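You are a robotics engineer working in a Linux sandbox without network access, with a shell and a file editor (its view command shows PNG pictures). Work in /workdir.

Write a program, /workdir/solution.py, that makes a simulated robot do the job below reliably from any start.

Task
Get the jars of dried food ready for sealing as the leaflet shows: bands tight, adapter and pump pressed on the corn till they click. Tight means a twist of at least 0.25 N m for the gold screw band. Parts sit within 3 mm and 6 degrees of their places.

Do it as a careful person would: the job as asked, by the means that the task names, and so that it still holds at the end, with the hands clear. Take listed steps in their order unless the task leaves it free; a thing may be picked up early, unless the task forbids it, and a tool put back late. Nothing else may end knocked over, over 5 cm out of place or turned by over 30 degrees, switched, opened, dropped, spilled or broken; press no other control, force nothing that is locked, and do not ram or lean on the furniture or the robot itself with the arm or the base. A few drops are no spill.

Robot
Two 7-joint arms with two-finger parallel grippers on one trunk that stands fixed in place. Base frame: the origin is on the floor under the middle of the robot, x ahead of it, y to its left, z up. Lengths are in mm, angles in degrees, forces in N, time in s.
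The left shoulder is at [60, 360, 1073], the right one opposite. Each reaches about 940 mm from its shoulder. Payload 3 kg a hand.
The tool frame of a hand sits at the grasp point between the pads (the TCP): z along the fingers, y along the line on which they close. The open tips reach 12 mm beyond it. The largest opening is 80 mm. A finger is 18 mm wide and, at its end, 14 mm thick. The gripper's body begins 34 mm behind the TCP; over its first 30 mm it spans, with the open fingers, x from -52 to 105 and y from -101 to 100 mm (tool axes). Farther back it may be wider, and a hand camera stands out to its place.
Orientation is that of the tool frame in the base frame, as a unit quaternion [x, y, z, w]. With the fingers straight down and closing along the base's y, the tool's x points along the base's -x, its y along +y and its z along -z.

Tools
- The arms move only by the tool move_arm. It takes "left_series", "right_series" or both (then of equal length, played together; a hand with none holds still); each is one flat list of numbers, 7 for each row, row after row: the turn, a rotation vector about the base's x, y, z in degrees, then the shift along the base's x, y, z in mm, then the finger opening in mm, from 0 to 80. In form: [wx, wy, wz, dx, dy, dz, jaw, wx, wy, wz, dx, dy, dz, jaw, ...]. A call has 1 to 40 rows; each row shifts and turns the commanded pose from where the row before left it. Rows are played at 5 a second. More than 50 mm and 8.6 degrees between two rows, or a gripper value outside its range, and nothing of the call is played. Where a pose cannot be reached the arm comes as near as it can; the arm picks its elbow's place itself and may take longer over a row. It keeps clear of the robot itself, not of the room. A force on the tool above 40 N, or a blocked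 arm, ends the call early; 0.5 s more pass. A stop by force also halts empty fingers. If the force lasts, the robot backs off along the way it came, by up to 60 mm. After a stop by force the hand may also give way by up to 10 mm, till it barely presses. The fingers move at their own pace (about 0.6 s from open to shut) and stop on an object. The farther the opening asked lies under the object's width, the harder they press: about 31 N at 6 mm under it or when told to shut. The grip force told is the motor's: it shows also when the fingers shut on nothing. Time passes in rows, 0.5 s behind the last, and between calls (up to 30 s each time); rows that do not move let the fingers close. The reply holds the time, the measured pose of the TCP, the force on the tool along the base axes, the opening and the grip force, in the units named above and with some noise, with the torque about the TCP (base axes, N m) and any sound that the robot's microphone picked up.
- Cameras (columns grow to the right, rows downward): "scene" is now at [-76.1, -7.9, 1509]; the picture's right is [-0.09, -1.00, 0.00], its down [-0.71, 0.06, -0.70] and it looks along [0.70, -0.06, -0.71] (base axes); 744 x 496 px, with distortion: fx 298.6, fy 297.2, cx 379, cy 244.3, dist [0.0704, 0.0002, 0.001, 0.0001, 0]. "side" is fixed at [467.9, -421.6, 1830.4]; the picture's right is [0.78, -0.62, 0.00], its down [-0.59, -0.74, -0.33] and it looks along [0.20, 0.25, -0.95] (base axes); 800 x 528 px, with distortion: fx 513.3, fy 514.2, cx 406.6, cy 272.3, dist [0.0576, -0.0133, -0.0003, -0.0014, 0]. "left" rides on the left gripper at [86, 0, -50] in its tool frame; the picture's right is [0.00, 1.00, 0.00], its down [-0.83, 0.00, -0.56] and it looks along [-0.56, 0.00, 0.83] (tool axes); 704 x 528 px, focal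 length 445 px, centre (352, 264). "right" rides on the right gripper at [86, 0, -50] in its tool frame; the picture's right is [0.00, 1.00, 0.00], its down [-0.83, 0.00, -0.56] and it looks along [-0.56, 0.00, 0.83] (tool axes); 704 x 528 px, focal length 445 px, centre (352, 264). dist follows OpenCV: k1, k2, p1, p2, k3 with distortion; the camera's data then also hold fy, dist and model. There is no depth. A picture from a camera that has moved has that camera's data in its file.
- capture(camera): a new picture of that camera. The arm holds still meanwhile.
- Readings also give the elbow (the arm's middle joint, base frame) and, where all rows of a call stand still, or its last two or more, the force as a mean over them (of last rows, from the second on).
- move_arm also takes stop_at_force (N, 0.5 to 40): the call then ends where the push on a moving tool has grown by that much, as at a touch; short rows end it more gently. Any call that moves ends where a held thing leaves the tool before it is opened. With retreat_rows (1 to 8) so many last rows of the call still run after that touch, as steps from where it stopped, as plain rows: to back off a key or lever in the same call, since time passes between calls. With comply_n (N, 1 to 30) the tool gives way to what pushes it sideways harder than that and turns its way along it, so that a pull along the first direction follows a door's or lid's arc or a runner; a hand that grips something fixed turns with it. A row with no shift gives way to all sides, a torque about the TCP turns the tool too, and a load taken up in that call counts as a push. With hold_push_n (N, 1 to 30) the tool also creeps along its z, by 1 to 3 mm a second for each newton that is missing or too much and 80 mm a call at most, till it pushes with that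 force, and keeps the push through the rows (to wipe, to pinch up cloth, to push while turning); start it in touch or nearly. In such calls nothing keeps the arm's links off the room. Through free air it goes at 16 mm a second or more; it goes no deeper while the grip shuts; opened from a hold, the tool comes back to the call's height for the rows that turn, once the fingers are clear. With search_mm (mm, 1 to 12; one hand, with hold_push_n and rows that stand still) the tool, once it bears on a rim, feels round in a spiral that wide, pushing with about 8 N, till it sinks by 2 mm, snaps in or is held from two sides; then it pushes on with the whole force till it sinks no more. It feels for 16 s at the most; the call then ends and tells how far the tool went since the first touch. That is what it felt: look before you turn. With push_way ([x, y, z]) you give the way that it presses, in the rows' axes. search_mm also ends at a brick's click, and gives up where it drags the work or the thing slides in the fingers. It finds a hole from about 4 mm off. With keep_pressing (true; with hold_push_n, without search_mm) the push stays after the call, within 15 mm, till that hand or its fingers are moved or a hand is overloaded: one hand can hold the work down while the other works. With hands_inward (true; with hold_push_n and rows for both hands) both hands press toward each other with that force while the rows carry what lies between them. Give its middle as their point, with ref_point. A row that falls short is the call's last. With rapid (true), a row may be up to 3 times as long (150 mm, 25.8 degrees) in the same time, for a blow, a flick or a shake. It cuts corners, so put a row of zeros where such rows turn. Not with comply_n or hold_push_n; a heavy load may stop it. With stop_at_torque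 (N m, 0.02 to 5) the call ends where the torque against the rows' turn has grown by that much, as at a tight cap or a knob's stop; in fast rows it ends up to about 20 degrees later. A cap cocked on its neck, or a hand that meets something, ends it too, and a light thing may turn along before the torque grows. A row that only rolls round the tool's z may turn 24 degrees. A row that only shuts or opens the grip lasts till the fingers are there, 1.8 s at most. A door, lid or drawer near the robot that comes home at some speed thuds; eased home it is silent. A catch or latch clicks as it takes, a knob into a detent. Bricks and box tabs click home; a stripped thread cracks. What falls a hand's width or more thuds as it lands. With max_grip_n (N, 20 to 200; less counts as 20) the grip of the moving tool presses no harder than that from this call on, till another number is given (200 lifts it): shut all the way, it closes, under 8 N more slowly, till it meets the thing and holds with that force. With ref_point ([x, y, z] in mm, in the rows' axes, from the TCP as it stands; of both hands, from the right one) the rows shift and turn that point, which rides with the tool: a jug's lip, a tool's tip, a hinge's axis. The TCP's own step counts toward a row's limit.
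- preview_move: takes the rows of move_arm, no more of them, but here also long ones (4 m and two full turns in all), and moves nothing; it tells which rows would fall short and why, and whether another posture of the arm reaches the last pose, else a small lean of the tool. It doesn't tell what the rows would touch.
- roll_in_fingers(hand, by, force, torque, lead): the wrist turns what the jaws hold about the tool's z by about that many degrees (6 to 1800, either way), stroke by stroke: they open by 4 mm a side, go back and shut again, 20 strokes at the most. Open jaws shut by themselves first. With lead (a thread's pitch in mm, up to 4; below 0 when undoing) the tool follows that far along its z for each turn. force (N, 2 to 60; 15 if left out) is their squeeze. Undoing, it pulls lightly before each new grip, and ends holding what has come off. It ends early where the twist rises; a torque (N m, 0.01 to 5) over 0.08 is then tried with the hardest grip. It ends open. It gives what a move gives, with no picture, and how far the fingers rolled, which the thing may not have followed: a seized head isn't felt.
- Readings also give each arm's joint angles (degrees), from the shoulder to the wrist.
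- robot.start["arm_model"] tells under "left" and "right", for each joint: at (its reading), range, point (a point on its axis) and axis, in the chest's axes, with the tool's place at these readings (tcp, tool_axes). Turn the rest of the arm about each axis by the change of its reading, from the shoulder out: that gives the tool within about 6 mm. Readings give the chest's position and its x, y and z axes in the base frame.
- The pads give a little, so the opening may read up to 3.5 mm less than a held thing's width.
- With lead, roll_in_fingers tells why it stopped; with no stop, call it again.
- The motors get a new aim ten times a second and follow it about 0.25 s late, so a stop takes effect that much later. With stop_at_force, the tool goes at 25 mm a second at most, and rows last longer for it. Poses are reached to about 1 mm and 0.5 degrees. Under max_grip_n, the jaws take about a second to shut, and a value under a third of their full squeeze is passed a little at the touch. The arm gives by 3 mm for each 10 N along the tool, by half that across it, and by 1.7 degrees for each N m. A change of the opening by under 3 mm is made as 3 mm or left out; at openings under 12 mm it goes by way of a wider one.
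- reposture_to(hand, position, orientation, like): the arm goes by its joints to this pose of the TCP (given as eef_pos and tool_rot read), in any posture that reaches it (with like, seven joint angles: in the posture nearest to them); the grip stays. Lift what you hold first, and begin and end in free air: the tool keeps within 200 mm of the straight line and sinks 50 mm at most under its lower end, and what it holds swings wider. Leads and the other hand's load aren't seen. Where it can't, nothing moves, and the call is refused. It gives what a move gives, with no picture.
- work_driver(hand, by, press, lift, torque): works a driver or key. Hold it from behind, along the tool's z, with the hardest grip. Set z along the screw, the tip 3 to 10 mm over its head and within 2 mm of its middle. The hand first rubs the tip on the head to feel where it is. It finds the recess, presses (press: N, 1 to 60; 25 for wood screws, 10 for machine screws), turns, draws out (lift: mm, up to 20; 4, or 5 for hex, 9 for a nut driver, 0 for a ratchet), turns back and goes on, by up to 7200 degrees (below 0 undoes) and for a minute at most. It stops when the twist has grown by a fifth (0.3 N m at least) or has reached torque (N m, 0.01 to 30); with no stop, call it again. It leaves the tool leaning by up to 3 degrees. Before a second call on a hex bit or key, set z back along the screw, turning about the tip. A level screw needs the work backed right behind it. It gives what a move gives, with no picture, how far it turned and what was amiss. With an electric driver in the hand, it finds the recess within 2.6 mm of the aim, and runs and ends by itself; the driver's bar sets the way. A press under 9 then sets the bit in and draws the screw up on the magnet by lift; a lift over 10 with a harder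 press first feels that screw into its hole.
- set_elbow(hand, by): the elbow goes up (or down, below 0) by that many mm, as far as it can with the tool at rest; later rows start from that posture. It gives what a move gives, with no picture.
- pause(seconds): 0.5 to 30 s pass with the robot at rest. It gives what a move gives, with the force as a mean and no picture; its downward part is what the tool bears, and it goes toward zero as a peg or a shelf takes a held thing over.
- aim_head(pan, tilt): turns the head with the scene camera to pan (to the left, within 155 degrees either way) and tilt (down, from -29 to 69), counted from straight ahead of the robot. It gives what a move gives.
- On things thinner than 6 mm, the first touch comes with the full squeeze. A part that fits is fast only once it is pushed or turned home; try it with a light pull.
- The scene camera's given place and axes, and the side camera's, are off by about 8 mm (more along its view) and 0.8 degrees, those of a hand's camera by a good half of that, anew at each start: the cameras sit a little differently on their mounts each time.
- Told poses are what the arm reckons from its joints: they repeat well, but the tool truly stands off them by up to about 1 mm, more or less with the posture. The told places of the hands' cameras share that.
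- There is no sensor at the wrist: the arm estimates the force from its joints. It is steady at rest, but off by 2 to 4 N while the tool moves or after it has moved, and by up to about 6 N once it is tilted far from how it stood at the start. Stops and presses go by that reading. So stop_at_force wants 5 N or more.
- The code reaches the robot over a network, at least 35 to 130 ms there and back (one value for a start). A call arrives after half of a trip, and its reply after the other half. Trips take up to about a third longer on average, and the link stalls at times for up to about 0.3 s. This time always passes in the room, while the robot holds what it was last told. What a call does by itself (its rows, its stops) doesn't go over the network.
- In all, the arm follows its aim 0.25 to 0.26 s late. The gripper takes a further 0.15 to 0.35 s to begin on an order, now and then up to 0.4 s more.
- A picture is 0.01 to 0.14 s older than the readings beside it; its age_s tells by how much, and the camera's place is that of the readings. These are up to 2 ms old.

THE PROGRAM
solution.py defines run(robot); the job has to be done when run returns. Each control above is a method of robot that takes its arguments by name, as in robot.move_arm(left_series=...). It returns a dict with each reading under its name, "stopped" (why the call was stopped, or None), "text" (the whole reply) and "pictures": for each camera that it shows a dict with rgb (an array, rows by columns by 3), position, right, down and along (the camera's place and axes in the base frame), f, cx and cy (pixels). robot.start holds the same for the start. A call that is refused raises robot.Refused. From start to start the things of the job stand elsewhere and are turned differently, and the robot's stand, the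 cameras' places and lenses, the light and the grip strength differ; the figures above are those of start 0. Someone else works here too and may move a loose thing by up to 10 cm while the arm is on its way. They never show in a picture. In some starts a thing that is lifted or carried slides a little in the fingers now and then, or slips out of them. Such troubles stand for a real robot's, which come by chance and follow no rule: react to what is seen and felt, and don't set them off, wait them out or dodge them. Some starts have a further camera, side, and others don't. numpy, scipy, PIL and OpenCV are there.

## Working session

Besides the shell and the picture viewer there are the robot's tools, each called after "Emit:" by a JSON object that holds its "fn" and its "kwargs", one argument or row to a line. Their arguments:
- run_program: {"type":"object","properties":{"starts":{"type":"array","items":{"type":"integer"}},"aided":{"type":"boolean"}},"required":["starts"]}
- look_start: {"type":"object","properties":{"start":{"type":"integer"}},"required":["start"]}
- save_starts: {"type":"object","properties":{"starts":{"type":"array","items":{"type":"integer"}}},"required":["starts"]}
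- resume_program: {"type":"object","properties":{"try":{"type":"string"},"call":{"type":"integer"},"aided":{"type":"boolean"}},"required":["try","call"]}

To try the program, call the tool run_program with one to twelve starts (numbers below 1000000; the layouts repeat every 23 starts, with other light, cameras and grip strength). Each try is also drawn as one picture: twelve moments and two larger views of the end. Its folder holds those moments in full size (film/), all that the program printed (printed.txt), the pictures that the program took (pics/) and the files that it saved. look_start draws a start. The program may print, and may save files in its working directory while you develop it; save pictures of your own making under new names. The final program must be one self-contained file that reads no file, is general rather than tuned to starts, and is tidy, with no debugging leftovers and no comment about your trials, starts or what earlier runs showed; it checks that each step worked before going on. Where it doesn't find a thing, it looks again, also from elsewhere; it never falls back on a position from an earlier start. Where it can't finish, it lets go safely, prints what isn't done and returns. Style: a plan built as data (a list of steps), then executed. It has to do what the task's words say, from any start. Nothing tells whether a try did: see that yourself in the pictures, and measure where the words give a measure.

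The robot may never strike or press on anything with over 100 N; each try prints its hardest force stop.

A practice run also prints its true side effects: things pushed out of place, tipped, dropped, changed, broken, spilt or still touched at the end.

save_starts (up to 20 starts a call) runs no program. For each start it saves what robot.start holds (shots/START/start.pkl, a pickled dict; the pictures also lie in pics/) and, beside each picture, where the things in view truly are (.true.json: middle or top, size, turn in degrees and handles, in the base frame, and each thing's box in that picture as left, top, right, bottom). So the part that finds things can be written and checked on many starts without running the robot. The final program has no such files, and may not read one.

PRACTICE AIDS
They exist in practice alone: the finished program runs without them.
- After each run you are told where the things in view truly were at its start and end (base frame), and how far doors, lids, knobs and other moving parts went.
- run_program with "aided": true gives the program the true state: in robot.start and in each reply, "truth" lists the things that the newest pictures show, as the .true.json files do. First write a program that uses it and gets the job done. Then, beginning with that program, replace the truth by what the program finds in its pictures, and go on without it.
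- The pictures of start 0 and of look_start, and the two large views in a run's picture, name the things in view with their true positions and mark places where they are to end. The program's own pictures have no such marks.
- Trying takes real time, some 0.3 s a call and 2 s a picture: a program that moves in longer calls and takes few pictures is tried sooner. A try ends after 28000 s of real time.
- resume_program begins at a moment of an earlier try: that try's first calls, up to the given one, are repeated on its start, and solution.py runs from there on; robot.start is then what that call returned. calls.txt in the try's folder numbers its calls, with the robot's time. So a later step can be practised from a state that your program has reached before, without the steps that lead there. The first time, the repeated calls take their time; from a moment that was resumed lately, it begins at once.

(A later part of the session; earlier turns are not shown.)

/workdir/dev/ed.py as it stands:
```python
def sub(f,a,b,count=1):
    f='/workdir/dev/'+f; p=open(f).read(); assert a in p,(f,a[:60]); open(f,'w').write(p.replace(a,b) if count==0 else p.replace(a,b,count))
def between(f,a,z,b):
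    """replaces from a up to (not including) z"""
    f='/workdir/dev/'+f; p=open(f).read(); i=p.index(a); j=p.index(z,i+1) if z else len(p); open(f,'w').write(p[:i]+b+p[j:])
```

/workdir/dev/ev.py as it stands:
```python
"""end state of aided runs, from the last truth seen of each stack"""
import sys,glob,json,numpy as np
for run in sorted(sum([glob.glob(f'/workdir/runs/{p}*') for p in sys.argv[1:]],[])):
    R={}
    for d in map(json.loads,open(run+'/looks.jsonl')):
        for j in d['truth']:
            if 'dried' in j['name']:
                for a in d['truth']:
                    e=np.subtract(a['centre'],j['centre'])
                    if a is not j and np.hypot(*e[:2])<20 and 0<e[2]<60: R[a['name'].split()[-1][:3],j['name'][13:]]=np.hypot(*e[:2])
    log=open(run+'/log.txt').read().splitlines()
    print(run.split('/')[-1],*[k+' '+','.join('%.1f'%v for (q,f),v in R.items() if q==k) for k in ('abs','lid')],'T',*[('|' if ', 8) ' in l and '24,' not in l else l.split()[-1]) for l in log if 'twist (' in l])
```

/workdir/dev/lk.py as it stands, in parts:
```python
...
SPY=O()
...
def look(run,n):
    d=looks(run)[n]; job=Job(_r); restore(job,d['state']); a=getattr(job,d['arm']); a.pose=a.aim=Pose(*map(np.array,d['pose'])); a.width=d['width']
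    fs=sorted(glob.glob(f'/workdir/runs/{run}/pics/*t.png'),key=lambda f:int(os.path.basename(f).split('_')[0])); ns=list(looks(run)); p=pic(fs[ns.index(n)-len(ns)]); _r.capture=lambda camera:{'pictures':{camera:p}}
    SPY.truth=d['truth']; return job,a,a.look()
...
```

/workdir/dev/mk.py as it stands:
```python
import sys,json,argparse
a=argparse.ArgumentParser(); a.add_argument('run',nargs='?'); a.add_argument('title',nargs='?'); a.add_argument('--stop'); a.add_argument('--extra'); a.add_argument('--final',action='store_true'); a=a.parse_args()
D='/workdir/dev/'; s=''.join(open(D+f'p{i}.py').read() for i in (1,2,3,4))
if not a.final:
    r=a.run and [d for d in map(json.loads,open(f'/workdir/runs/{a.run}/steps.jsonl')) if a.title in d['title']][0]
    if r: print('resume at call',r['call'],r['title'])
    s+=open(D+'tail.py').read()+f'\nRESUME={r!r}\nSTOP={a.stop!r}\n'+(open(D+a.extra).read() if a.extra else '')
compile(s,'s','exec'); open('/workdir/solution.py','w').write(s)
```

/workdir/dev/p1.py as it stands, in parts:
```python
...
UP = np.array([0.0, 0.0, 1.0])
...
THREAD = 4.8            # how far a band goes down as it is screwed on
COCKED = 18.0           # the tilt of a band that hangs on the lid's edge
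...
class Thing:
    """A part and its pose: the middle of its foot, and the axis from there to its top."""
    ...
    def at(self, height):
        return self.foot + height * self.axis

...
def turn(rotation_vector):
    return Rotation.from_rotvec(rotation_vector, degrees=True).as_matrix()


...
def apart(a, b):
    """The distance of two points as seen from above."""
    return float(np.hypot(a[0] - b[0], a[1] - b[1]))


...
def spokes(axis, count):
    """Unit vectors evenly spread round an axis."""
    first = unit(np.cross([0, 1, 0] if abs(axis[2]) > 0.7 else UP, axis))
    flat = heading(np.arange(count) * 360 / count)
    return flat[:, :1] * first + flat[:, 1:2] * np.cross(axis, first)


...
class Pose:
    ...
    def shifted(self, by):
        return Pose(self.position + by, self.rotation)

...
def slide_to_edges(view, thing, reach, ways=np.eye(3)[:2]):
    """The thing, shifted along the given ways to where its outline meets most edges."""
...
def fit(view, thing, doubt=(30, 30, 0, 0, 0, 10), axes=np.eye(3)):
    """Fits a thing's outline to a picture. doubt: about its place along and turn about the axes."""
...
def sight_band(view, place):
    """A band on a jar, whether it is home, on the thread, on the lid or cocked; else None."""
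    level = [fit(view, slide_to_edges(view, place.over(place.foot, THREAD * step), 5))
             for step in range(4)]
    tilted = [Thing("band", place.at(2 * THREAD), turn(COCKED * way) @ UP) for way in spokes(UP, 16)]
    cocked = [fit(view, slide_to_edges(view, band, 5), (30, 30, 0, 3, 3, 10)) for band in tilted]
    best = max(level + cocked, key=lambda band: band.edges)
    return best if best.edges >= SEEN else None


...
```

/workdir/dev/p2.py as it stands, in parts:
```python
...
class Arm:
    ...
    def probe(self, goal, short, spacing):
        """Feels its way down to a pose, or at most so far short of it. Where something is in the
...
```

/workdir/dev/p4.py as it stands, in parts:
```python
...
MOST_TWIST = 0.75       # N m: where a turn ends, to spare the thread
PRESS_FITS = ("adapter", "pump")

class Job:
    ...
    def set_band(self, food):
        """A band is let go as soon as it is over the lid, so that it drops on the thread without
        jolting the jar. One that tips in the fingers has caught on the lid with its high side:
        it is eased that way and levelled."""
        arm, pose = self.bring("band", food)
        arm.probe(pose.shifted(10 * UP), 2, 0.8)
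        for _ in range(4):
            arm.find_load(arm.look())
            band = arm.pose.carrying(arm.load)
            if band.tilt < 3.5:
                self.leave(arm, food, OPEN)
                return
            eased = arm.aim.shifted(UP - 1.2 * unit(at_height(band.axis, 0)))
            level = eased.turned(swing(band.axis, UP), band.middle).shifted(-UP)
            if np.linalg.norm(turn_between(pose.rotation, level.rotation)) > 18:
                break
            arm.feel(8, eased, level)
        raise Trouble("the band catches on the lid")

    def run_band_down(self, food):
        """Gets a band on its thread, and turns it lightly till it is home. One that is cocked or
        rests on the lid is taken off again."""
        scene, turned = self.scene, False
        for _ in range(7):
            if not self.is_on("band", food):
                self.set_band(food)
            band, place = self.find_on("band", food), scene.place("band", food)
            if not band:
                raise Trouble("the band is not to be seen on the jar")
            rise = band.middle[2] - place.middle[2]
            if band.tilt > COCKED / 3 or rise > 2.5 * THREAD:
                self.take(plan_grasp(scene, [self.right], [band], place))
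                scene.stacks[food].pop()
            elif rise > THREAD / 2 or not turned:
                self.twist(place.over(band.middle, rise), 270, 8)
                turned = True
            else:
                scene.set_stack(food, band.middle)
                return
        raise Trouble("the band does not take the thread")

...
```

```bash
cd /workdir/dev; cat p3.py
```

```text
# ---------------------------------------------------------------------------------------------
# What is on the table, and how to take it
# ---------------------------------------------------------------------------------------------

@dataclass(frozen=True)
class Hold:
    """How a part is held and brought to its seat."""
    grips: tuple        # where on its axis the pads bear, and how far beyond the TCP: best first
    width: float        # what the jaws read on it
    opening: float      # of the jaws round it
    entry: float        # how far over its place it may first touch
    peek: tuple         # how far beyond and over its place the camera sees past it to the seat
    pitches: tuple = (0, -10, 10, -20, 20, -30, -40)
    squeeze: float = FULL_SQUEEZE


HOLDS = {
    **dict.fromkeys(FOODS, Hold(((92, 5),), 65.2, OPEN, 19, (20, 115))),
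    "absorber": Hold(((12, 8), (12, 9.5)), 34.2, 46, 30, (0, 85)),
    "lid": Hold(((1.5, 7),), 66.2, OPEN, 8, (10, 65), squeeze=20),
    "band": Hold(((9, 5), (11, 6), (13, 7)), 71.7, OPEN, 16, (20, 75)),
    "adapter": Hold(((44, 4),), 33.2, 52, 20, (35, 85)),
    "pump": Hold((*product((80, 88, 60, 30), (3, 8)), (70, 9.5)), 39.3, 50, 10, (0, 22),
                 (45, 35, 55, 25, 75, -75, 90, -90, 105, -105, 120, -120)),
}
AWKWARD = 250.0         # from this cost on, a grasp is worth avoiding
HOVER = 65.0            # how far short of a grasp the hand stops to look


class Scene:
    """What is known of the table. A stack is a ring of the holder and all that stands in it."""

    def __init__(self):
        self.holder = None
        self.trays = []
        self.loose = []
        self.lid_stands = []
        self.snags = []     # where the fingertips were bound when a grasp failed
        self.stacks = {food: [Thing(food + " ring", (TABLE + BOARD) * UP)] for food in FOODS}

    def set_holder(self, holder):
        self.holder = holder
        for food in FOODS:
            self.set_stack(food, ring_of(holder, food).foot)

    def set_stack(self, food, middle):
        self.stacks[food] = [thing.over(middle) for thing in self.stacks[food]]

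    def place(self, kind, food):
        """A part where it is to end."""
        return Thing(kind, self.stacks[food][0].at(LEVELS[kind]))

    def seat(self, food):
        """The part on which the next one is centred."""
        return [thing for thing in self.stacks[food] if thing.kind != "absorber"][-1]

    def placed(self):
        return sum(self.stacks.values(), [])

    def tray_near(self, point):
        return min(self.trays, key=lambda tray: apart(tray.middle, point))

    def note(self, thing):
        """Takes in a part that a look over the trays has shown. The stand of a lid is hidden
        under it at first, and looks like an absorber once it is bare."""
        floor = self.floor(thing.foot)
        on_stand = any(apart(thing.foot, stand.foot) < 12 for stand in self.lid_stands)
        if thing.kind == "lid" and not on_stand and thing.foot[2] > floor[2] + LID_STAND / 2:
            self.lid_stands.append(Thing("lid stand", floor))
        if not (thing.kind == "absorber" and on_stand or any(map(thing.overlaps, self.placed()))):
            self.loose.append(thing)

    def ceiling(self):
        """A height at which nothing is in the way."""
        if not self.trays:
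            return TABLE + 135
        return max(thing.skin()[:, 2].max() for thing in self.loose + self.placed()) + 15

    def floor(self, points):
        """These points, set down on the table, a tray or the holder's board."""
        points = np.array(points, float)
        points[..., 2] = TABLE
        for slab, level in [(tray, TRAY) for tray in self.trays] + [(self.holder, BOARD)]:
            points[..., 2] = np.where(slab.distance(points) < 0, TABLE + level, points[..., 2])
        return points

    def obstacles(self, thing):
        """Points on all that stands round a thing."""
        others = [other for other in self.loose + self.lid_stands + self.placed()
                  if not other.overlaps(thing)]
        return np.concatenate([other.skin() for other in others + self.trays + [self.holder]]
                              + [tray.skin(7) for tray in self.trays])


@dataclass(frozen=True, eq=False)
class Grasp:
    """A way to take a thing or to set it down."""
    cost: float
    arm: Arm = None
    thing: Thing = None
    pose: Pose = None


NO_GRASP = Grasp(np.inf)


def cheapest(grasps):
    return min(grasps, key=lambda grasp: grasp.cost, default=NO_GRASP)


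def load_for(kind, pitch, height, depth):
    """A part in the tool's frame, as it is meant to sit between the jaws."""
    axis = UP @ attitude(0, pitch)
    return Thing(kind, depth * UP - height * axis, axis)


def pose_for(load, thing, rotation):
    """The tool's pose, near to the given orientation, that makes the load lie as the thing does."""
    rotation = turn(swing(rotation @ load.axis, thing.axis)) @ rotation
    return Pose(thing.foot - rotation @ load.foot, rotation)


def peeking(pose, kind, aside=0.0):
    """From where the camera sees a seat, given the tool's pose with the part on that seat."""
    beyond, over = HOLDS[kind].peek
    return pose.shifted(at_height(pose.rotation @ [abs(aside) - beyond, aside, 0], over))


class Site:
    """A thing, or the place for one, with what stands round it."""

    def __init__(self, scene, thing):
        self.thing = thing
        self.floor = scene.floor(thing.middle)[2]
        self.is_seat = scene.holder.distance(thing.middle) < 0
        self.leftward = thing.middle[1] - scene.holder.middle[1]
        self.snags = np.reshape(scene.snags, (-1, 1, 3))
        points = scene.obstacles(thing)
        self.points = points[np.linalg.norm(points[:, :2] - thing.middle[:2], axis=1) < 230]

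    def approach(self, arm, load):
        """Of all the tool's poses round the thing's axis, the one with most room and reach."""
        thing, opening = self.thing, HOLDS[self.thing.kind].opening
        hand = corners(hand_boxes(opening)).reshape(-1, 3)
        first = pose_for(load, thing, attitude(0))
        crossing = (max(0, -self.leftward * arm.side) / 90) ** 4
        grasps = []
        for spin in range(0, 360, 10):
            pose = first.turned(spin * thing.axis, thing.foot)
            if lean_of(pose) > 60 or pose.to_base(hand)[:, 2].min() < self.floor + 1.2:
                continue
            before = peeking(pose, thing.kind) if self.is_seat else pose
            spare = min(arm.slack(pose), arm.slack(before.raised_to(TABLE + 220)))
            room = clearance(pose, opening, self.points) if spare > 0 else 0
            if room > 1.2 and clearance(pose.backed(HOVER), opening, self.points) > 5:
                snagged = np.linalg.norm(self.snags - fingertips(pose, opening), axis=-1) < 12
                cost = (lean_of(pose) + 150 / room + 0.5 * max(0, 20 - spare)
                        + 0.03 * abs(arm.wrist(pose)[1]) + crossing + 40 * snagged.sum())
                grasps.append(Grasp(cost, arm, thing, pose))
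        return cheapest(grasps)


def plan_grasp(scene, arms, things, place):
    """The best way to take one of these things so that it can be set down at a place."""
    hold, target = HOLDS[place.kind], Site(scene, place)
    sources = [Site(scene, thing) for thing in things]
    grasps = []
    for (rank, grip), pitch, arm in product(enumerate(hold.grips), hold.pitches, arms):
        load = load_for(place.kind, pitch, *grip)
        if clearance(Pose(np.zeros(3), np.eye(3)), OPEN, load.skin()) < 2:
            continue
        extra = 8 * rank + target.approach(arm, load).cost
        if extra < cheapest(grasps).cost:
            take = cheapest(site.approach(arm, load) for site in sources)
            grasps.append(replace(take, cost=take.cost + extra))
    return cheapest(grasps)


def free_spots(scene, thing):
    """Ways to lay a thing down on the trays, with room round it and near to the holder."""
    points = scene.obstacles(thing)[::3, :2]
    lying = thing.kind == "pump"
    height = thing.shape.radius if lying else thing.shape.height / 2
    spots = []
    for tray in scene.trays:
        cells = np.array([tray.point(x, y) for x, y in product(range(-120, 121, 10), repeat=2)])
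        room = np.linalg.norm(cells[:, None, :2] - points, axis=-1).min(1)
        far = np.linalg.norm(cells[:, :2] - [500, scene.holder.middle[1]], axis=1)
        best = (np.minimum(room, 90) - 0.1 * far).argmax()
        middle = at_height(cells[best], TABLE + TRAY + height)
        if room[best] > (thing.shape.height / 2 if lying else thing.shape.radius) + 8:
            spots += [Thing(thing.kind, middle - axis * thing.shape.height / 2, axis)
                      for axis in (heading(np.arange(0, 360, 30)) if lying else [UP])]
    return spots


def plan_relay(scene, arms, thing, food):
    """A grasp of a thing, and a free spot for it from which it is easy to take to its seat."""
    plans = [(NO_GRASP, None)]
    for arm in arms:
        spot = plan_grasp(scene, [arm], free_spots(scene, thing), scene.place(thing.kind, food))
        if spot.arm:
            plans.append((plan_grasp(scene, arms, [thing], spot.thing), spot.thing))
    return min(plans, key=lambda plan: plan[0].cost)


def strain(arm, holder, lean):
    """By how much an arm with its fingers at this lean is too short for the farthest ring."""
    top = max((ring_of(holder, food).at(190) for food in FOODS),
              key=lambda point: apart(point, arm.shoulder))
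    return max(0, 10 - arm.slack(arm.posed(top, lean * unit(np.cross(top - arm.shoulder, UP)), 0)))


def plan_pull(scene, left, right):
    """The least shift of the holder between the trays that brings its rings within easy reach."""
    points = np.concatenate([thing.skin() for thing in scene.trays + scene.loose])
    front = max(tray.skin()[:, 0].min() for tray in scene.trays)
    gap = min(scene.holder.distance(points).min() - 1, 4)
    options = []
    for direction in range(156, 205, 2):
        for length in range(0, 250, 5):
            shift = length * heading(direction)
            holder = replace(scene.holder, middle=scene.holder.middle + shift)
            room = holder.distance(points).min()
            if length and (room < gap or holder.middle[0] < front + 65):
                break
            cost = 4 * strain(right, holder, 0) + strain(left, holder, 20) + 0.2 * length
            options.append((cost - 0.3 * min(room, 12) * (length > 0), shift))
    return min(options, key=lambda option: option[0])[1]
```

```bash
cd /workdir/dev; sed -n 15,40p p1.py; cat lk.py; cat lg.sh; ls ../runs | tail -12
```

```text
# ---------------------------------------------------------------------------------------------
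# The parts
# ---------------------------------------------------------------------------------------------

TABLE = 740.0           # height of the table's top
TRAY = 4.4              # a tray's floor over the table
TRAY_RIM = 11.0
TRAY_HALF = (166.0, 155.0)
LID_STAND = 12.0        # a lid's stand over the tray
PUMP_STAND = 11.0       # the nozzle of the pump in its stand, over the tray
BOARD = 19.0            # the holder's board over the table
THREAD = 4.8            # how far a band goes down as it is screwed on
COCKED = 18.0           # the tilt of a band that hangs on the lid's edge
RING_PITCH = 114.6
RING_CORNERS = {"peas": (-1, 1), "corn": (-1, -1), "carrots": (1, 1), "beets": (1, -1)}
FOODS = tuple(RING_CORNERS)
PARTS = Counter(FOODS, absorber=4, lid=4, band=3, adapter=1, pump=1)

# How high each part's foot ends over the board, and on what it sits.
LEVELS = {**dict.fromkeys(FOODS, 0.0), "absorber": 68.0, "lid": 96.7, "band": 84.0,
          "adapter": 80.2, "pump": 121.2}

# Colour classes: ranges of hue and saturation in the plane (log R/G, log B/G).
COLOURS = {
    "wood": (-62, -44, 0.27, 0.66),
"""replays the looks of a run offline"""
import json,glob,sys,time,os
exec(''.join(open(f'/workdir/dev/p{i}.py').read() for i in (1,2,3,4)))
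np.set_printoptions(precision=1,suppress=True,linewidth=170)
_t=open('/workdir/dev/tail.py').read(); exec(_t[_t.index('KIND='):_t.index('class Spy')]); exec(_t[_t.index('def T2'):_t.index('def hook')])
class O: pass
SPY=O()
def pic(f):
    d=json.load(open(f[:-4]+'.json')); d={k:(np.array(v) if isinstance(v,list) else v) for k,v in d.items()}; d['rgb']=cv2.imread(f)[:,:,::-1].copy(); return d
def looks(run): return {d['n']:d for d in map(json.loads,open(f'/workdir/runs/{run}/looks.jsonl'))}
import pickle; _r=O(); _r.start=pickle.load(open('/workdir/shots/0/start.pkl','rb')); _r.start['pictures']={k:{'rgb':np.full((9,9,3),99,np.uint8)} for k in ('left','right')}
def look(run,n):
    d=looks(run)[n]; job=Job(_r); restore(job,d['state']); a=getattr(job,d['arm']); a.pose=a.aim=Pose(*map(np.array,d['pose'])); a.width=d['width']
    fs=sorted(glob.glob(f'/workdir/runs/{run}/pics/*t.png'),key=lambda f:int(os.path.basename(f).split('_')[0])); ns=list(looks(run)); p=pic(fs[ns.index(n)-len(ns)]); _r.capture=lambda camera:{'pictures':{camera:p}}
    SPY.truth=d['truth']; return job,a,a.look()
def true(kind,near):
    c=min((np.array(q['centre']) for q in SPY.truth if KIND.get(q['name'],'pump' if 'pump' in q['name'] else '')==kind),key=lambda c:np.linalg.norm(c-near))
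    return Thing(kind,c-SHAPES[kind].height/2*UP)
def draw(v,things=(),im=None,col=(255,0,255)):
    im=v.rgb[:,:,::-1].copy() if im is None else im
    for t in things:
        for p in v.project(outline(v,t)[0] if isinstance(t,Thing) else t.skin()): cv2.circle(im,(int(round(p[0])),int(round(p[1]))),1,col,-1)
    return im
def tile(ims,cols,sc=1,out='/workdir/dev/a.png'):
    ims=[cv2.resize(i,None,fx=sc,fy=sc,interpolation=cv2.INTER_AREA if sc<1 else cv2.INTER_CUBIC) for i in ims]
    while len(ims)%cols: ims.append(ims[0]*0)
    cv2.imwrite(out,np.vstack([np.hstack(ims[i:i+cols]) for i in range(0,len(ims),cols)]))
#!/bin/bash
# lg.sh run 'from' 'to' : compact log excerpt
sed -n "/== .*$2/,/== .*${3:-ZZZ}/p" /workdir/runs/$1/log.txt | grep -v LOOK | sed 's/hold_push_n/P/; s/stop_at_torque/T/; s/stop_at_force/S/; s/ j3 .*ey -\?[0-9]*//; s/ tilt 0.0@[-0-9]*//; s/moved.*//; s/  */ /g; s/\[ /[/g; s/array//' | cut -c1-${W:-140}
042_start18
042_start19
042_start21
043_start17
043_start18
043_start20
043_start21
043_start4
043_start8
044_start12
044_start19
044_start8
```

```bash
cd /workdir/dev
python - <<'E'
from ed import *
sub('p4.py','''        arm.probe(pose.shifted(10 * UP), 2, 0.8)
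''','''        arm.probe(pose.shifted(10 * UP - BAND_BEYOND * pose.rotation[:, 0]), 2, 0.8)
''')
sub('p4.py','''PRESS_FITS =''','''BAND_BEYOND = 0.6       # how far past the lid's middle, as the camera sees it, a band is aimed
PRESS_FITS =''')
E
grep -n "LOOK\|==\|rouble\|: the" ../runs/043_start8/log.txt | sed -n '/band on the/,$p' | cut -c1-150 | head -40
```

```text
362:== screw a band on the peas (call 240)
365: #242 LOOK right
371: #247 LOOK right
387: #260 LOOK right
391: #262 LOOK right
400: #265 LOOK left
402: #267 LOOK left
404: #269 LOOK left
406: #271 LOOK left
411: #274 LOOK right
413: #276 LOOK right
415: #278 LOOK right
417: #280 LOOK right
421: #282 LOOK right
425: #284 LOOK right
434: #287 LOOK left
436: #289 LOOK left
438: #291 LOOK left
440: #293 LOOK left
446: #297 LOOK right
448: #299 LOOK right
450: #301 LOOK right
452: #303 LOOK right
456: #305 LOOK right
460: #307 LOOK right
469: #310 LOOK left
471: #312 LOOK left
473: #314 LOOK left
475: #316 LOOK left
480: #319 LOOK right
482: #321 LOOK right
484: #323 LOOK right
486: #325 LOOK right
490: #327 LOOK right
494: #329 LOOK right
503: #332 LOOK left
505: #334 LOOK left
507: #336 LOOK left
509: #338 LOOK left
514: #341 LOOK right
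```

```bash
cd /workdir/dev; cat ../runs/043_start8/printed.txt | cut -c1-150 | tail -20; cat > t20.py <<'E'
from lk import *
for n in (260,282,305,327):
    job,arm,v=look('043_start8',n)
    place=job.scene.place('band','peas')
    t=[q for q in SPY.truth if 'band' in q['name'] and apart(q['centre'],place.foot)<25]
    print(n,[(np.array(q['centre'])-place.foot,q['tilt']) for q in t])
    b=sight_band(v,place); print('  now',b and (b.middle-place.foot,round(b.tilt),round(b.edges,2)))
    for h in (1,1.5,2,2.5):
      for c in (12,18,22):
        t0=time.time()
        tilted = [Thing("band", place.at(h * THREAD), turn(c * way) @ UP) for way in spokes(UP, 16)]
        b=max((fit(v, slide_to_edges(v, band, 5), (30, 30, 0, 3, 3, 10)) for band in tilted),key=lambda b:b.edges)
        print('   ',h,c,b.middle-place.foot,round(b.tilt),round(b.edges,2),round(time.time()-t0,1))
E
python t20.py
```

```text
screw a band on the peas: the band is not to be seen on the jar
screw a band on the peas: the band is not to be seen on the jar
screw a band on the peas: the band is not to be seen on the jar
screw a band on the peas: the band is not to be seen on the jar
screw a band on the peas: the lid is not where it should be
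screw a band on the peas: the lid is not where it should be
screw a band on the peas: the lid is not where it should be
screw a band on the peas: the lid is not where it should be
Not done: screw a band on the peas; screw a band on the carrots; screw a band on the beets; press the adapter on the corn; press the pump into the ada
260 [(array([ 3.8,  2.7, 19. ]), 21)]
  now None
    1 12 [-4.5 -3.3 13.1] 10 0.55 0.2
    1 18 [ 5.2  1.8 12.9] 19 0.57 0.2
    1 22 [ 5.4  7.2 12.7] 22 0.62 0.2
    1.5 12 [-5.6 -0.6 15.5] 13 0.54 0.2
    1.5 18 [ 3.7  0.8 15.3] 17 0.56 0.2
    1.5 22 [ 4.8  5.7 15.1] 22 0.66 0.2
    2 12 [-0.2 -2.8 17.9] 12 0.55 0.2
    2 18 [ 0.7  3.7 17.7] 18 0.57 0.2
    2 22 [ 4.5  4.3 17.5] 22 0.83 0.2
    2.5 12 [-4.3  0.1 20.3] 12 0.54 0.2
    2.5 18 [ 1.8  0.7 20.1] 19 0.66 0.2
    2.5 22 [ 2.9  2.9 19.9] 23 0.75 0.2
282 [(array([ 3. ,  3.2, 19. ]), 21)]
  now None
    1 12 [-2.6 -4.1 13.1] 10 0.54 0.2
    1 18 [ 1.   4.9 12.9] 18 0.57 0.2
    1 22 [ 1.7  5.7 12.7] 20 0.62 0.2
    1.5 12 [-0.9 -5.7 15.5] 12 0.53 0.2
    1.5 18 [ 0.3  3.8 15.3] 19 0.57 0.2
    1.5 22 [ 2.2  7.5 15.1] 21 0.73 0.2
    2 12 [ 2.3  4.6 17.9] 13 0.47 0.2
    2 18 [ 2.4  3.  17.7] 18 0.6 0.2
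    2 22 [ 2.9  5.5 17.5] 22 0.85 0.2
    2.5 12 [-3.7 -6.4 20.3] 12 0.51 0.2
    2.5 18 [ 2.3  1.1 20.1] 20 0.55 0.2
    2.5 22 [ 1.9  3.9 19.9] 22 0.73 0.2
305 [(array([ 2.7,  3. , 19. ]), 21)]
  now None
    1 12 [-5.6 -2.2 13.1] 10 0.55 0.2
    1 18 [ 4.3  3.1 12.9] 19 0.59 0.2
    1 22 [ 4.6  7.3 12.7] 22 0.63 0.2
    1.5 12 [-3.7  0.8 15.5] 11 0.58 0.2
    1.5 18 [ 2.3  4.  15.3] 18 0.58 0.2
    1.5 22 [ 3.6  5.7 15.1] 22 0.64 0.2
    2 12 [-3.9 -0.1 17.9] 12 0.49 0.2
    2 18 [ 2.3  2.  17.7] 18 0.58 0.2
    2 22 [ 3.2  4.3 17.5] 22 0.9 0.2
    2.5 12 [-3.  -3.3 20.3] 14 0.54 0.2
    2.5 18 [ 0.9  1.  20.1] 19 0.65 0.2
    2.5 22 [ 1.9  3.1 19.9] 23 0.72 0.2
327 [(array([ 3.1,  3.4, 19. ]), 21)]
  now None
    1 12 [-4.7 -2.  13.1] 9 0.55 0.2
    1 18 [ 4.1  2.7 12.9] 18 0.53 0.2
    1 22 [ 4.8  7.6 12.7] 23 0.6 0.2
    1.5 12 [-5.7 -2.1 15.5] 12 0.57 0.2
    1.5 18 [ 3.6  3.7 15.3] 18 0.55 0.2
    1.5 22 [ 4.3  6.4 15.1] 22 0.72 0.2
    2 12 [-4.6  0.7 17.9] 12 0.55 0.2
    2 18 [ 0.3  0.2 17.7] 17 0.55 0.2
    2 22 [ 4.2  5.  17.5] 22 0.84 0.2
    2.5 12 [-3.2 -5.8 20.3] 11 0.51 0.2
    2.5 18 [ 1.5  1.8 20.1] 19 0.66 0.2
    2.5 22 [ 2.6  3.7 19.9] 23 0.79 0.2
```

```bash
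cd /workdir/dev; python - <<'E'
from ed import *
sub('p1.py','''COCKED = 18.0           # the tilt of a band that hangs on the lid's edge''','''COCKED = (18.0, 21.5)   # the tilts of a band that hangs on the lid's edge''')
sub('p1.py','''    tilted = [Thing("band", place.at(2 * THREAD), turn(COCKED * way) @ UP) for way in spokes(UP, 16)]
''','''    tilted = [Thing("band", place.at(2 * THREAD), turn(tilt * way) @ UP)
              for tilt, way in product(COCKED, spokes(UP, 16))]
''')
sub('p4.py','band.tilt > COCKED / 3','band.tilt > min(COCKED) / 3')
E
python mk.py
```

```text
(no output)
```

Emit:
{"fn": "run_program", "kwargs": {
  "starts": [18,17,12],
  "aided": true
}}

```text
start 18: the program ran to its end; ended at 889 s after 425 calls; force stops 0; side effects: none; picture: runs/045_start18/film.png
truly, at the start (base frame, mm): jar holder middle [767.0, -93.0, 758.0], turned -90.0 degrees; jar of dried corn middle [664.0, 116.0, 793.0], turned -78.0 degrees; oxygen absorber middle [619.0, 330.0, 752.0], turned 168.0 degrees; gold jar lid middle [641.0, -275.0, 758.0], turned -90.0 degrees; jar of dried peas middle [631.0, 209.0, 793.0], turned -166.0 degrees; oxygen absorber middle [679.0, 328.0, 752.0], turned -78.0 degrees; gold jar lid middle [641.0, -375.0, 758.0], turned -90.0 degrees; jar of dried carrots middle [766.0, 137.0, 793.0], turned -78.0 degrees; oxygen absorber middle [752.0, 366.0, 752.0], turned -23.0 degrees; gold jar lid middle [745.0, -275.0, 758.0], turned -90.0 degrees; jar of dried beets middle [745.0, 235.0, 793.0], turned -78.0 degrees; oxygen absorber middle [832.0, 301.0, 752.0], turned -67.0 degrees; gold jar lid middle [745.0, -375.0, 758.0], turned -90.0 degrees; gold screw band middle [641.0, -475.0, 753.0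], turned -90.0 degrees; gold screw band middle [745.0, -475.0, 753.0], turned -90.0 degrees; gold screw band middle [840.0, -426.0, 753.0], turned 173.0 degrees
truly, at the end (base frame, mm): jar holder middle [694.0, -84.0, 758.0], turned -90.0 degrees; jar of dried corn middle [639.0, -141.0, 808.0], turned -59.0 degrees; oxygen absorber middle [756.0, -28.0, 835.0], turned -178.0 degrees; gold jar lid middle [753.0, -142.0, 857.0], turned -111.0 degrees; jar of dried peas middle [641.0, -26.0, 808.0], turned 135.0 degrees; oxygen absorber middle [638.0, -140.0, 835.0], turned -79.0 degrees; gold jar lid middle [639.0, -141.0, 857.0], turned -70.0 degrees; jar of dried carrots middle [755.0, -28.0, 808.0], turned 166.0 degrees; oxygen absorber middle [753.0, -143.0, 835.0], turned -172.0 degrees; gold jar lid middle [755.0, -28.0, 857.0], turned -106.0 degrees; jar of dried beets middle [753.0, -142.0, 808.0], turned 114.0 degrees; oxygen absorber middle [641.0, -26.0, 835.0], turned -103.0 degrees; gold jar lid middle [641.0, -26.0, 857.0], turned -97.0 degrees; gold screw band middle [753.0, -142.0, 852.0], turned -29.0 degrees; gold screw band middle [755.0, -28.0, 852.0], turned 33.0 degrees; gold screw band middle [641.0, -26.0, 852.0], turned -94.0 degrees
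The jars are ready for sealing.

start 17: the program ran to its end; ended at 1012 s after 453 calls; force stops 0; side effects: none; picture: runs/045_start17/film.png
truly, at the start (base frame, mm): jar holder middle [620.0, -68.0, 758.0], turned -176.0 degrees; jar of dried corn middle [591.0, 135.0, 793.0], turned -90.0 degrees; oxygen absorber middle [576.0, 312.0, 752.0], turned 160.0 degrees; gold jar lid middle [602.0, -277.0, 758.0], turned -87.0 degrees; jar of dried peas middle [605.0, 229.0, 793.0], turned -6.0 degrees; oxygen absorber middle [634.0, 317.0, 752.0], turned 99.0 degrees; gold jar lid middle [608.0, -377.0, 758.0], turned -87.0 degrees; jar of dried carrots middle [695.0, 135.0, 793.0], turned -90.0 degrees; oxygen absorber middle [776.0, 281.0, 752.0], turned -176.0 degrees; gold jar lid middle [706.0, -271.0, 758.0], turned -87.0 degrees; jar of dried beets middle [695.0, 235.0, 793.0], turned -90.0 degrees; oxygen absorber middle [837.0, 338.0, 752.0], turned -155.0 degrees; gold jar lid middle [711.0, -371.0, 758.0], turned -87.0 degrees; gold screw band middle [613.0, -476.0, 753.0], turned -87.0 degrees; gold screw band middle [717.0, -470.0, 753.0], turned -87.0 degrees; gold screw band middle [826.0, -384.0, 753.0], turned -132.0 degrees
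truly, at the end (base frame, mm): jar holder middle [620.0, -68.0, 758.0], turned -176.0 degrees; jar of dried corn middle [558.0, -17.0, 808.0], turned -98.0 degrees; oxygen absorber middle [559.0, -17.0, 835.0], turned 121.0 degrees; gold jar lid middle [566.0, -133.0, 857.0], turned 167.0 degrees; jar of dried peas middle [674.0, -11.0, 808.0], turned 8.0 degrees; oxygen absorber middle [681.0, -124.0, 835.0], turned 17.0 degrees; gold jar lid middle [558.0, -17.0, 857.0], turned -77.0 degrees; jar of dried carrots middle [681.0, -124.0, 808.0], turned 88.0 degrees; oxygen absorber middle [674.0, -11.0, 835.0], turned 179.0 degrees; gold jar lid middle [681.0, -124.0, 857.0], turned -180.0 degrees; jar of dried beets middle [566.0, -133.0, 808.0], turned 173.0 degrees; oxygen absorber middle [567.0, -133.0, 835.0], turned 50.0 degrees; gold jar lid middle [674.0, -11.0, 857.0], turned -143.0 degrees; gold screw band middle [681.0, -124.0, 852.0], turned 76.0 degrees; gold screw band middle [674.0, -11.0, 852.0], turned -68.0 degrees; gold screw band middle [566.0, -133.0, 852.0], turned 7.0 degrees
stand the corn in the holder: the part is no longer where it was
The jars are ready for sealing.

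start 12: the program ran to its end; ended at 864 s after 418 calls; force stops 0; side effects: none; picture: runs/045_start12/film.png
truly, at the start (base frame, mm): jar holder middle [757.0, -74.0, 758.0], turned -177.0 degrees; jar of dried corn middle [592.0, 140.0, 793.0], turned -91.0 degrees; oxygen absorber middle [568.0, 320.0, 752.0], turned -123.0 degrees; gold jar lid middle [593.0, -268.0, 758.0], turned -91.0 degrees; jar of dried peas middle [594.0, 240.0, 793.0], turned -91.0 degrees; oxygen absorber middle [654.0, 344.0, 752.0], turned -91.0 degrees; gold jar lid middle [590.0, -368.0, 758.0], turned -91.0 degrees; jar of dried carrots middle [696.0, 138.0, 793.0], turned -91.0 degrees; oxygen absorber middle [716.0, 359.0, 752.0], turned -13.0 degrees; gold jar lid middle [697.0, -271.0, 758.0], turned -91.0 degrees; jar of dried beets middle [698.0, 238.0, 793.0], turned -91.0 degrees; oxygen absorber middle [784.0, 254.0, 752.0], turned -96.0 degrees; gold jar lid middle [694.0, -371.0, 758.0], turned -91.0 degrees; gold screw band middle [588.0, -468.0, 753.0], turned -91.0 degrees; gold screw band middle [692.0, -471.0, 753.0], turned -91.0 degrees; gold screw band middle [808.0, -396.0, 753.0], turned -20.0 degrees
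truly, at the end (base frame, mm): jar holder middle [705.0, -61.0, 758.0], turned -178.0 degrees; jar of dried corn middle [644.0, -9.0, 808.0], turned -110.0 degrees; oxygen absorber middle [644.0, -10.0, 835.0], turned -163.0 degrees; gold jar lid middle [650.0, -123.0, 857.0], turned -98.0 degrees; jar of dried peas middle [760.0, -4.0, 808.0], turned 161.0 degrees; oxygen absorber middle [763.0, -119.0, 835.0], turned 161.0 degrees; gold jar lid middle [644.0, -9.0, 857.0], turned -71.0 degrees; jar of dried carrots middle [763.0, -119.0, 808.0], turned -68.0 degrees; oxygen absorber middle [650.0, -122.0, 835.0], turned 30.0 degrees; gold jar lid middle [763.0, -119.0, 857.0], turned -169.0 degrees; jar of dried beets middle [650.0, -122.0, 808.0], turned -169.0 degrees; oxygen absorber middle [760.0, -4.0, 835.0], turned -104.0 degrees; gold jar lid middle [760.0, -4.0, 857.0], turned -10.0 degrees; gold screw band middle [650.0, -122.0, 852.0], turned -14.0 degrees; gold screw band middle [760.0, -4.0, 852.0], turned 55.0 degrees; gold screw band middle [763.0, -119.0, 852.0], turned 127.0 degrees
The jars are ready for sealing.
```

```bash
cd /workdir/dev; python ev.py 045; for s in 18 17 12; do echo "--- $s"; grep "==" ../runs/045_start$s/log.txt | tail -4; done; W=120 ./lg.sh 045_start18 'press the pump' | head -70
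```

```text
045_start12 abs 0.0,1.0,0.0,0.0 lid 0.0,0.0,0.0,1.0 T | 0.58 | 0.71 | 0.69
045_start17 abs 0.0,1.0,0.0,1.0 lid 0.0,0.0,0.0,0.0 T | 0.33 0.55 | 0.55 | 0.41
045_start18 abs 0.0,1.4,1.0,1.0 lid 0.0,0.0,0.0,0.0 T | 0.56 | 0.47 | 0.61
--- 18
== press the adapter on the corn (call 341)
== press the pump into the adapter (call 357)
== push the trays back (call 410)
== take the hands clear (call 424)
--- 17
== press the adapter on the corn (call 369)
== press the pump into the adapter (call 385)
== push the trays back (call 438)
== take the hands clear (call 452)
--- 12
== press the adapter on the corn (call 347)
== press the pump into the adapter (call 363)
== push the trays back (call 403)
== take the hands clear (call 417)
== press the pump into the adapter (call 357)
 grasp inf None
 grasp 102 ('left', ([695.7, 171.6, 764.6]), 'lean 45 roll 151')
 grasp inf None
 grasp 104 ('right', ([826. , -325. , 764.6]), 'lean 35 roll -166')
 grasp inf None
 #358 712s r move14 [530.2 -524.2 1039.9] F [-1 -2 0] Tz 0.22 w 51.8 
 #359 715s l move13 [744.1 232. 780.7] F [1 -1 3] Tz -0.08 w 50.2 
 #360 717s l move6 S=6 [743.3 232.5 756.4] F [0 0 2] Tz -0.06 w 50.2 row 6 (left): TOUCH as was asked; the commande
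 #361 722s l move20 P=12 [665.5 232.4 756.3] F [4 1 13] Tz 0.09 w 49.4 
 #362 723s l move3 [663.7 231.4 756.3] F [1 -2 3] Tz -0.06 w 50.2 
 #363 724s l move2 [663.8 232.7 756.2] F [0 -1 4] Tz 0.03 w 80.0 
 #364 726s l move4 [663.6 232. 820.3] F [0 1 0] Tz 0.11 w 80.0 
 #365 731s l move23 [718.3 118.1 1039.4] F [0 -1 1] Tz -0.13 w 80.0 
 #367 735s l move17 [645.5 224.7 1039.3] F [-1 -1 2] Tz 0.10 w 80.0 
 #369 739s l move17 [756.3 289.2 1040.7] F [-1 1 1] Tz 0.01 w 80.0 
 #371 741s l move7 [611. 214.1 1033.9] F [0 0 0] Tz 0.09 w 80.0 
 tray [668. 237.7 751. ] 14 0.64
 survey left False stan1.2 pump1.1[928.2 276.8 760.2]@-80
 grasp inf None
 grasp 102 ('left', ([621.9, 174.7, 764.6]), 'lean 35 roll 34')
 grasp inf None
 grasp 104 ('right', ([826. , -325. , 764.6]), 'lean 35 roll -166')
 grasp inf None
 #373 761s l move19 [943.6 271.6 803.7] F [-1 1 3] Tz -0.28 w 0.0 
 #374 763s l move4 S=5 [943.8 271.9 787.9] F [0 1 2] Tz -0.09 w 0.0 
 #375 766s l move13 S=20 [909.1 265.5 785.1] F [-1 1 2] Tz -0.29 w 0.0 
 #376 768s l move6 [896.3 262.6 801.3] F [-2 0 2] Tz -0.40 w 0.0 
 #377 770s l move2 [896.5 263.1 801.2] F [-2 0 2] Tz -0.27 w 79.8 
 #378 771s l move4 [854.5 255.7 850.5] F [-1 1 1] Tz -0.06 w 79.8 
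 #379 780s l move40 [721.5 122.8 1038.5] F [-2 -1 1] Tz 0.01 w 79.8 
 #380 780s l move2 [718.4 118.9 1040.3] F [0 0 1] Tz -0.07 w 79.8 
 #382 784s l move17 [644.5 225.3 1040.8] F [2 0 0] Tz 0.00 w 79.8 
 #384 789s l move17 [757. 290.2 1040.1] F [-1 0 0] Tz -0.08 w 79.8 
 #386 791s l move7 [612.5 215.7 1033.5] F [-1 -1 2] Tz 0.07 w 79.8 
 tray [668. 235.7 751. ] 14 0.64
 survey left False stan1.2 pump1.1[886.5 269. 760.2]@-80
 grasp inf None
 grasp 102 ('left', ([621.9, 172.7, 764.6]), 'lean 35 roll 34')
 grasp 106 ('left', ([886.5, 269. , 760.2]), 'lean 20 roll -30')
 grasp 104 ('right', ([826. , -325. , 764.6]), 'lean 35 roll -166')
 grasp inf None
 #388 809s l move13 [859.4 284.5 829.5] F [0 0 3] Tz -0.07 w 49.8 
 sight pump [885.4 269.3 760.7] tilt 88.8@-81 e1.19 c0.97 
 #390 812s l move15 S=8 [880.1 289.3 767.1] F [0 1 0] Tz -0.04 w 49.8 
 #391 814s l move2 max_grip_n=200 [880. 289.6 766.9] F [0 1 0] Tz -0.09 w 38.9 
 #392 815s l move2 max_grip_n=200 [880.1 289.6 766.9] F [0 1 0] Tz -0.10 w 38.9 
 #393 819s l move20 [605.4 182.3 787.5] F [0 0 1] Tz 0.00 w 38.9 
 #394 820s l move4 S=6 [605.3 182.4 772.5] F [0 0 3] Tz 0.08 w 38.9 
 #395 822s l move2 [604.3 182.7 770.4] F [-1 -1 1] Tz 0.11 w 49.9 
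 #396 823s l move4 [604.7 181.8 835.1] F [1 0 0] Tz -0.05 w 49.9 
 grasp 102 ('left', ([621.9, 172.7, 764.6]), 'lean 35 roll 34')
 #397 828s l move11 [682.2 138.8 820.3] F [0 0 2] Tz 0.20 w 49.9 
 sight pump [623.8 172.2 764.6] tilt 90.0@-30 e1.14 c0.78 
 #399 832s l move15 S=8 [652.5 156.2 767.2] F [0 -1 1] Tz 0.26 w 49.9 
 #400 833s l move2 max_grip_n=200 [652.4 156.2 767. ] F [0 -1 1] Tz 0.27 w 39.0 
 #401 834s l move2 max_grip_n=200 [652.4 156.2 767. ] F [0 -1 2] Tz 0.27 w 39.0 
 #402 840s l move27 [638.6 -138.4 983.3] F [0 1 -1] Tz -0.01 w 38.9 
 load [5. -0.3 7. ] pitch -49.3 pump [638.4 -144.5 945.4] tilt 6.0@92 e1.19 c0.78 
 sight adapter [638.4 -141.6 864.7] e0.85 c0.29 
 sight adapter [638.4 -141.6 864.7] e0.85 c0.29 
 #404 841s l move2 [639.3 -139.8 984.7] F [0 -1 0] Tz 0.09 w 38.9 
 #405 842s l move3 S=6 [638.8 -139.1 971.3] F [1 0 1] Tz 0.12 w 38.9 
 #406 845s l move8 P=20 [638.6 -137.9 968.4] F [2 2 17] Tz -0.18 w 38.9 heard: snap
 #407 846s l move4 [638.9 -139.1 968.6] F [0 0 3] Tz -0.05 w 38.9 
 #408 847s l move2 [638.8 -139.4 967.5] F [1 0 1] Tz -0.10 w 49.9 
 #409 848s l move4 [639.2 -89.6 1010.2] F [1 -1 1] Tz -0.11 w 49.9 
 sight pump [638.4 -140.4 930.2] e1.13 c0.73 
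== push the trays back (call 410)
 #411 854s l move22 [667.9 235.7 781.7] F [0 1 1] Tz 0.08 w 49.9 
```

View /workdir/runs/045_start18/film.png

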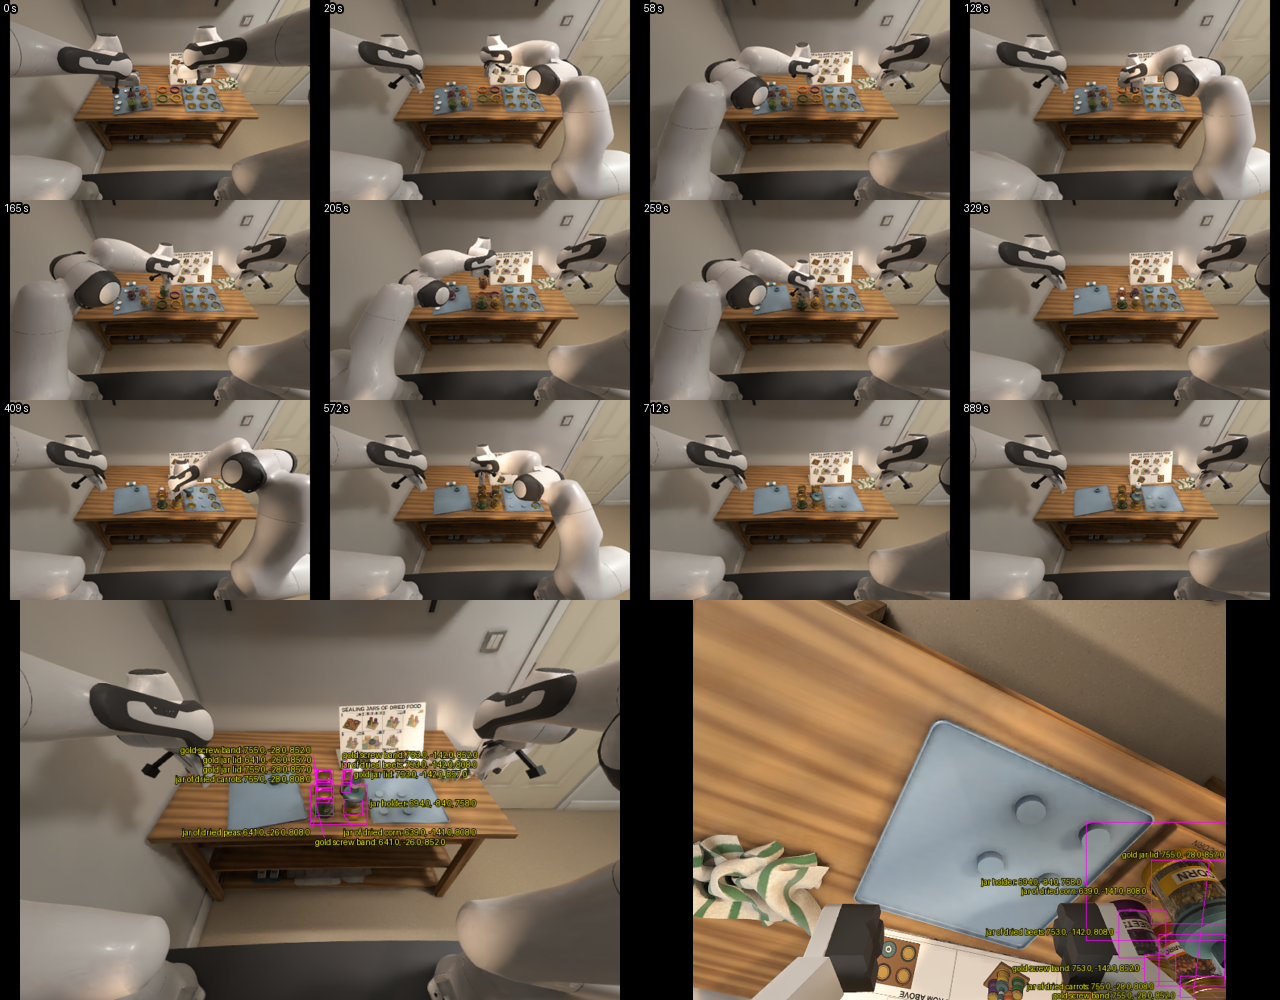

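```bash
cd /workdir/dev; for s in 18 17 12; do echo "--- $s"; grep -n "^ tray\|== push" ../runs/045_start$s/log.txt | cut -c1-80; done; W=120 ./lg.sh 045_start18 'push the trays' | head -20
```

```text
--- 18
596:== push the trays back (call 410)
--- 17
633:== push the trays back (call 438)
--- 12
587:== push the trays back (call 403)
== push the trays back (call 410)
 #411 854s l move22 [667.9 235.7 781.7] F [0 1 1] Tz 0.08 w 49.9 
 #412 856s l move7 S=6 [667.9 235.8 756.3] F [0 -1 0] Tz -0.03 w 49.9 row 7 (left): TOUCH as was asked; the commande
 #413 860s l move19 P=12 [742.3 232.2 756.1] F [-5 1 11] Tz 0.13 w 49.7 
 #414 861s l move3 [744.4 232.8 756.2] F [0 1 2] Tz 0.14 w 49.9 
 #415 862s l move2 [744.4 232.8 756.2] F [1 0 0] Tz 0.11 w 79.8 
 #416 864s l move4 [744.2 233. 820.9] F [0 -1 0] Tz -0.11 w 79.9 
 #417 870s l move26 [717.5 118.2 1040.8] F [0 0 0] Tz -0.01 w 79.9 
 #419 874s l move17 [644.2 224.7 1041.1] F [1 -1 0] Tz 0.09 w 79.9 
 #421 878s l move17 [757. 289.4 1041.1] F [0 0 2] Tz 0.14 w 79.9 
 #423 880s l move7 [611.8 213.9 1033.8] F [-1 1 1] Tz 0.01 w 79.9 
 tray [734. 225.7 751. ] 12 0.86
 survey left False stan1.2
== take the hands clear (call 424)
 #425 889s l move14 [529.1 355.5 1039.9] F [0 -1 1] Tz -0.04 w 79.9 
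```

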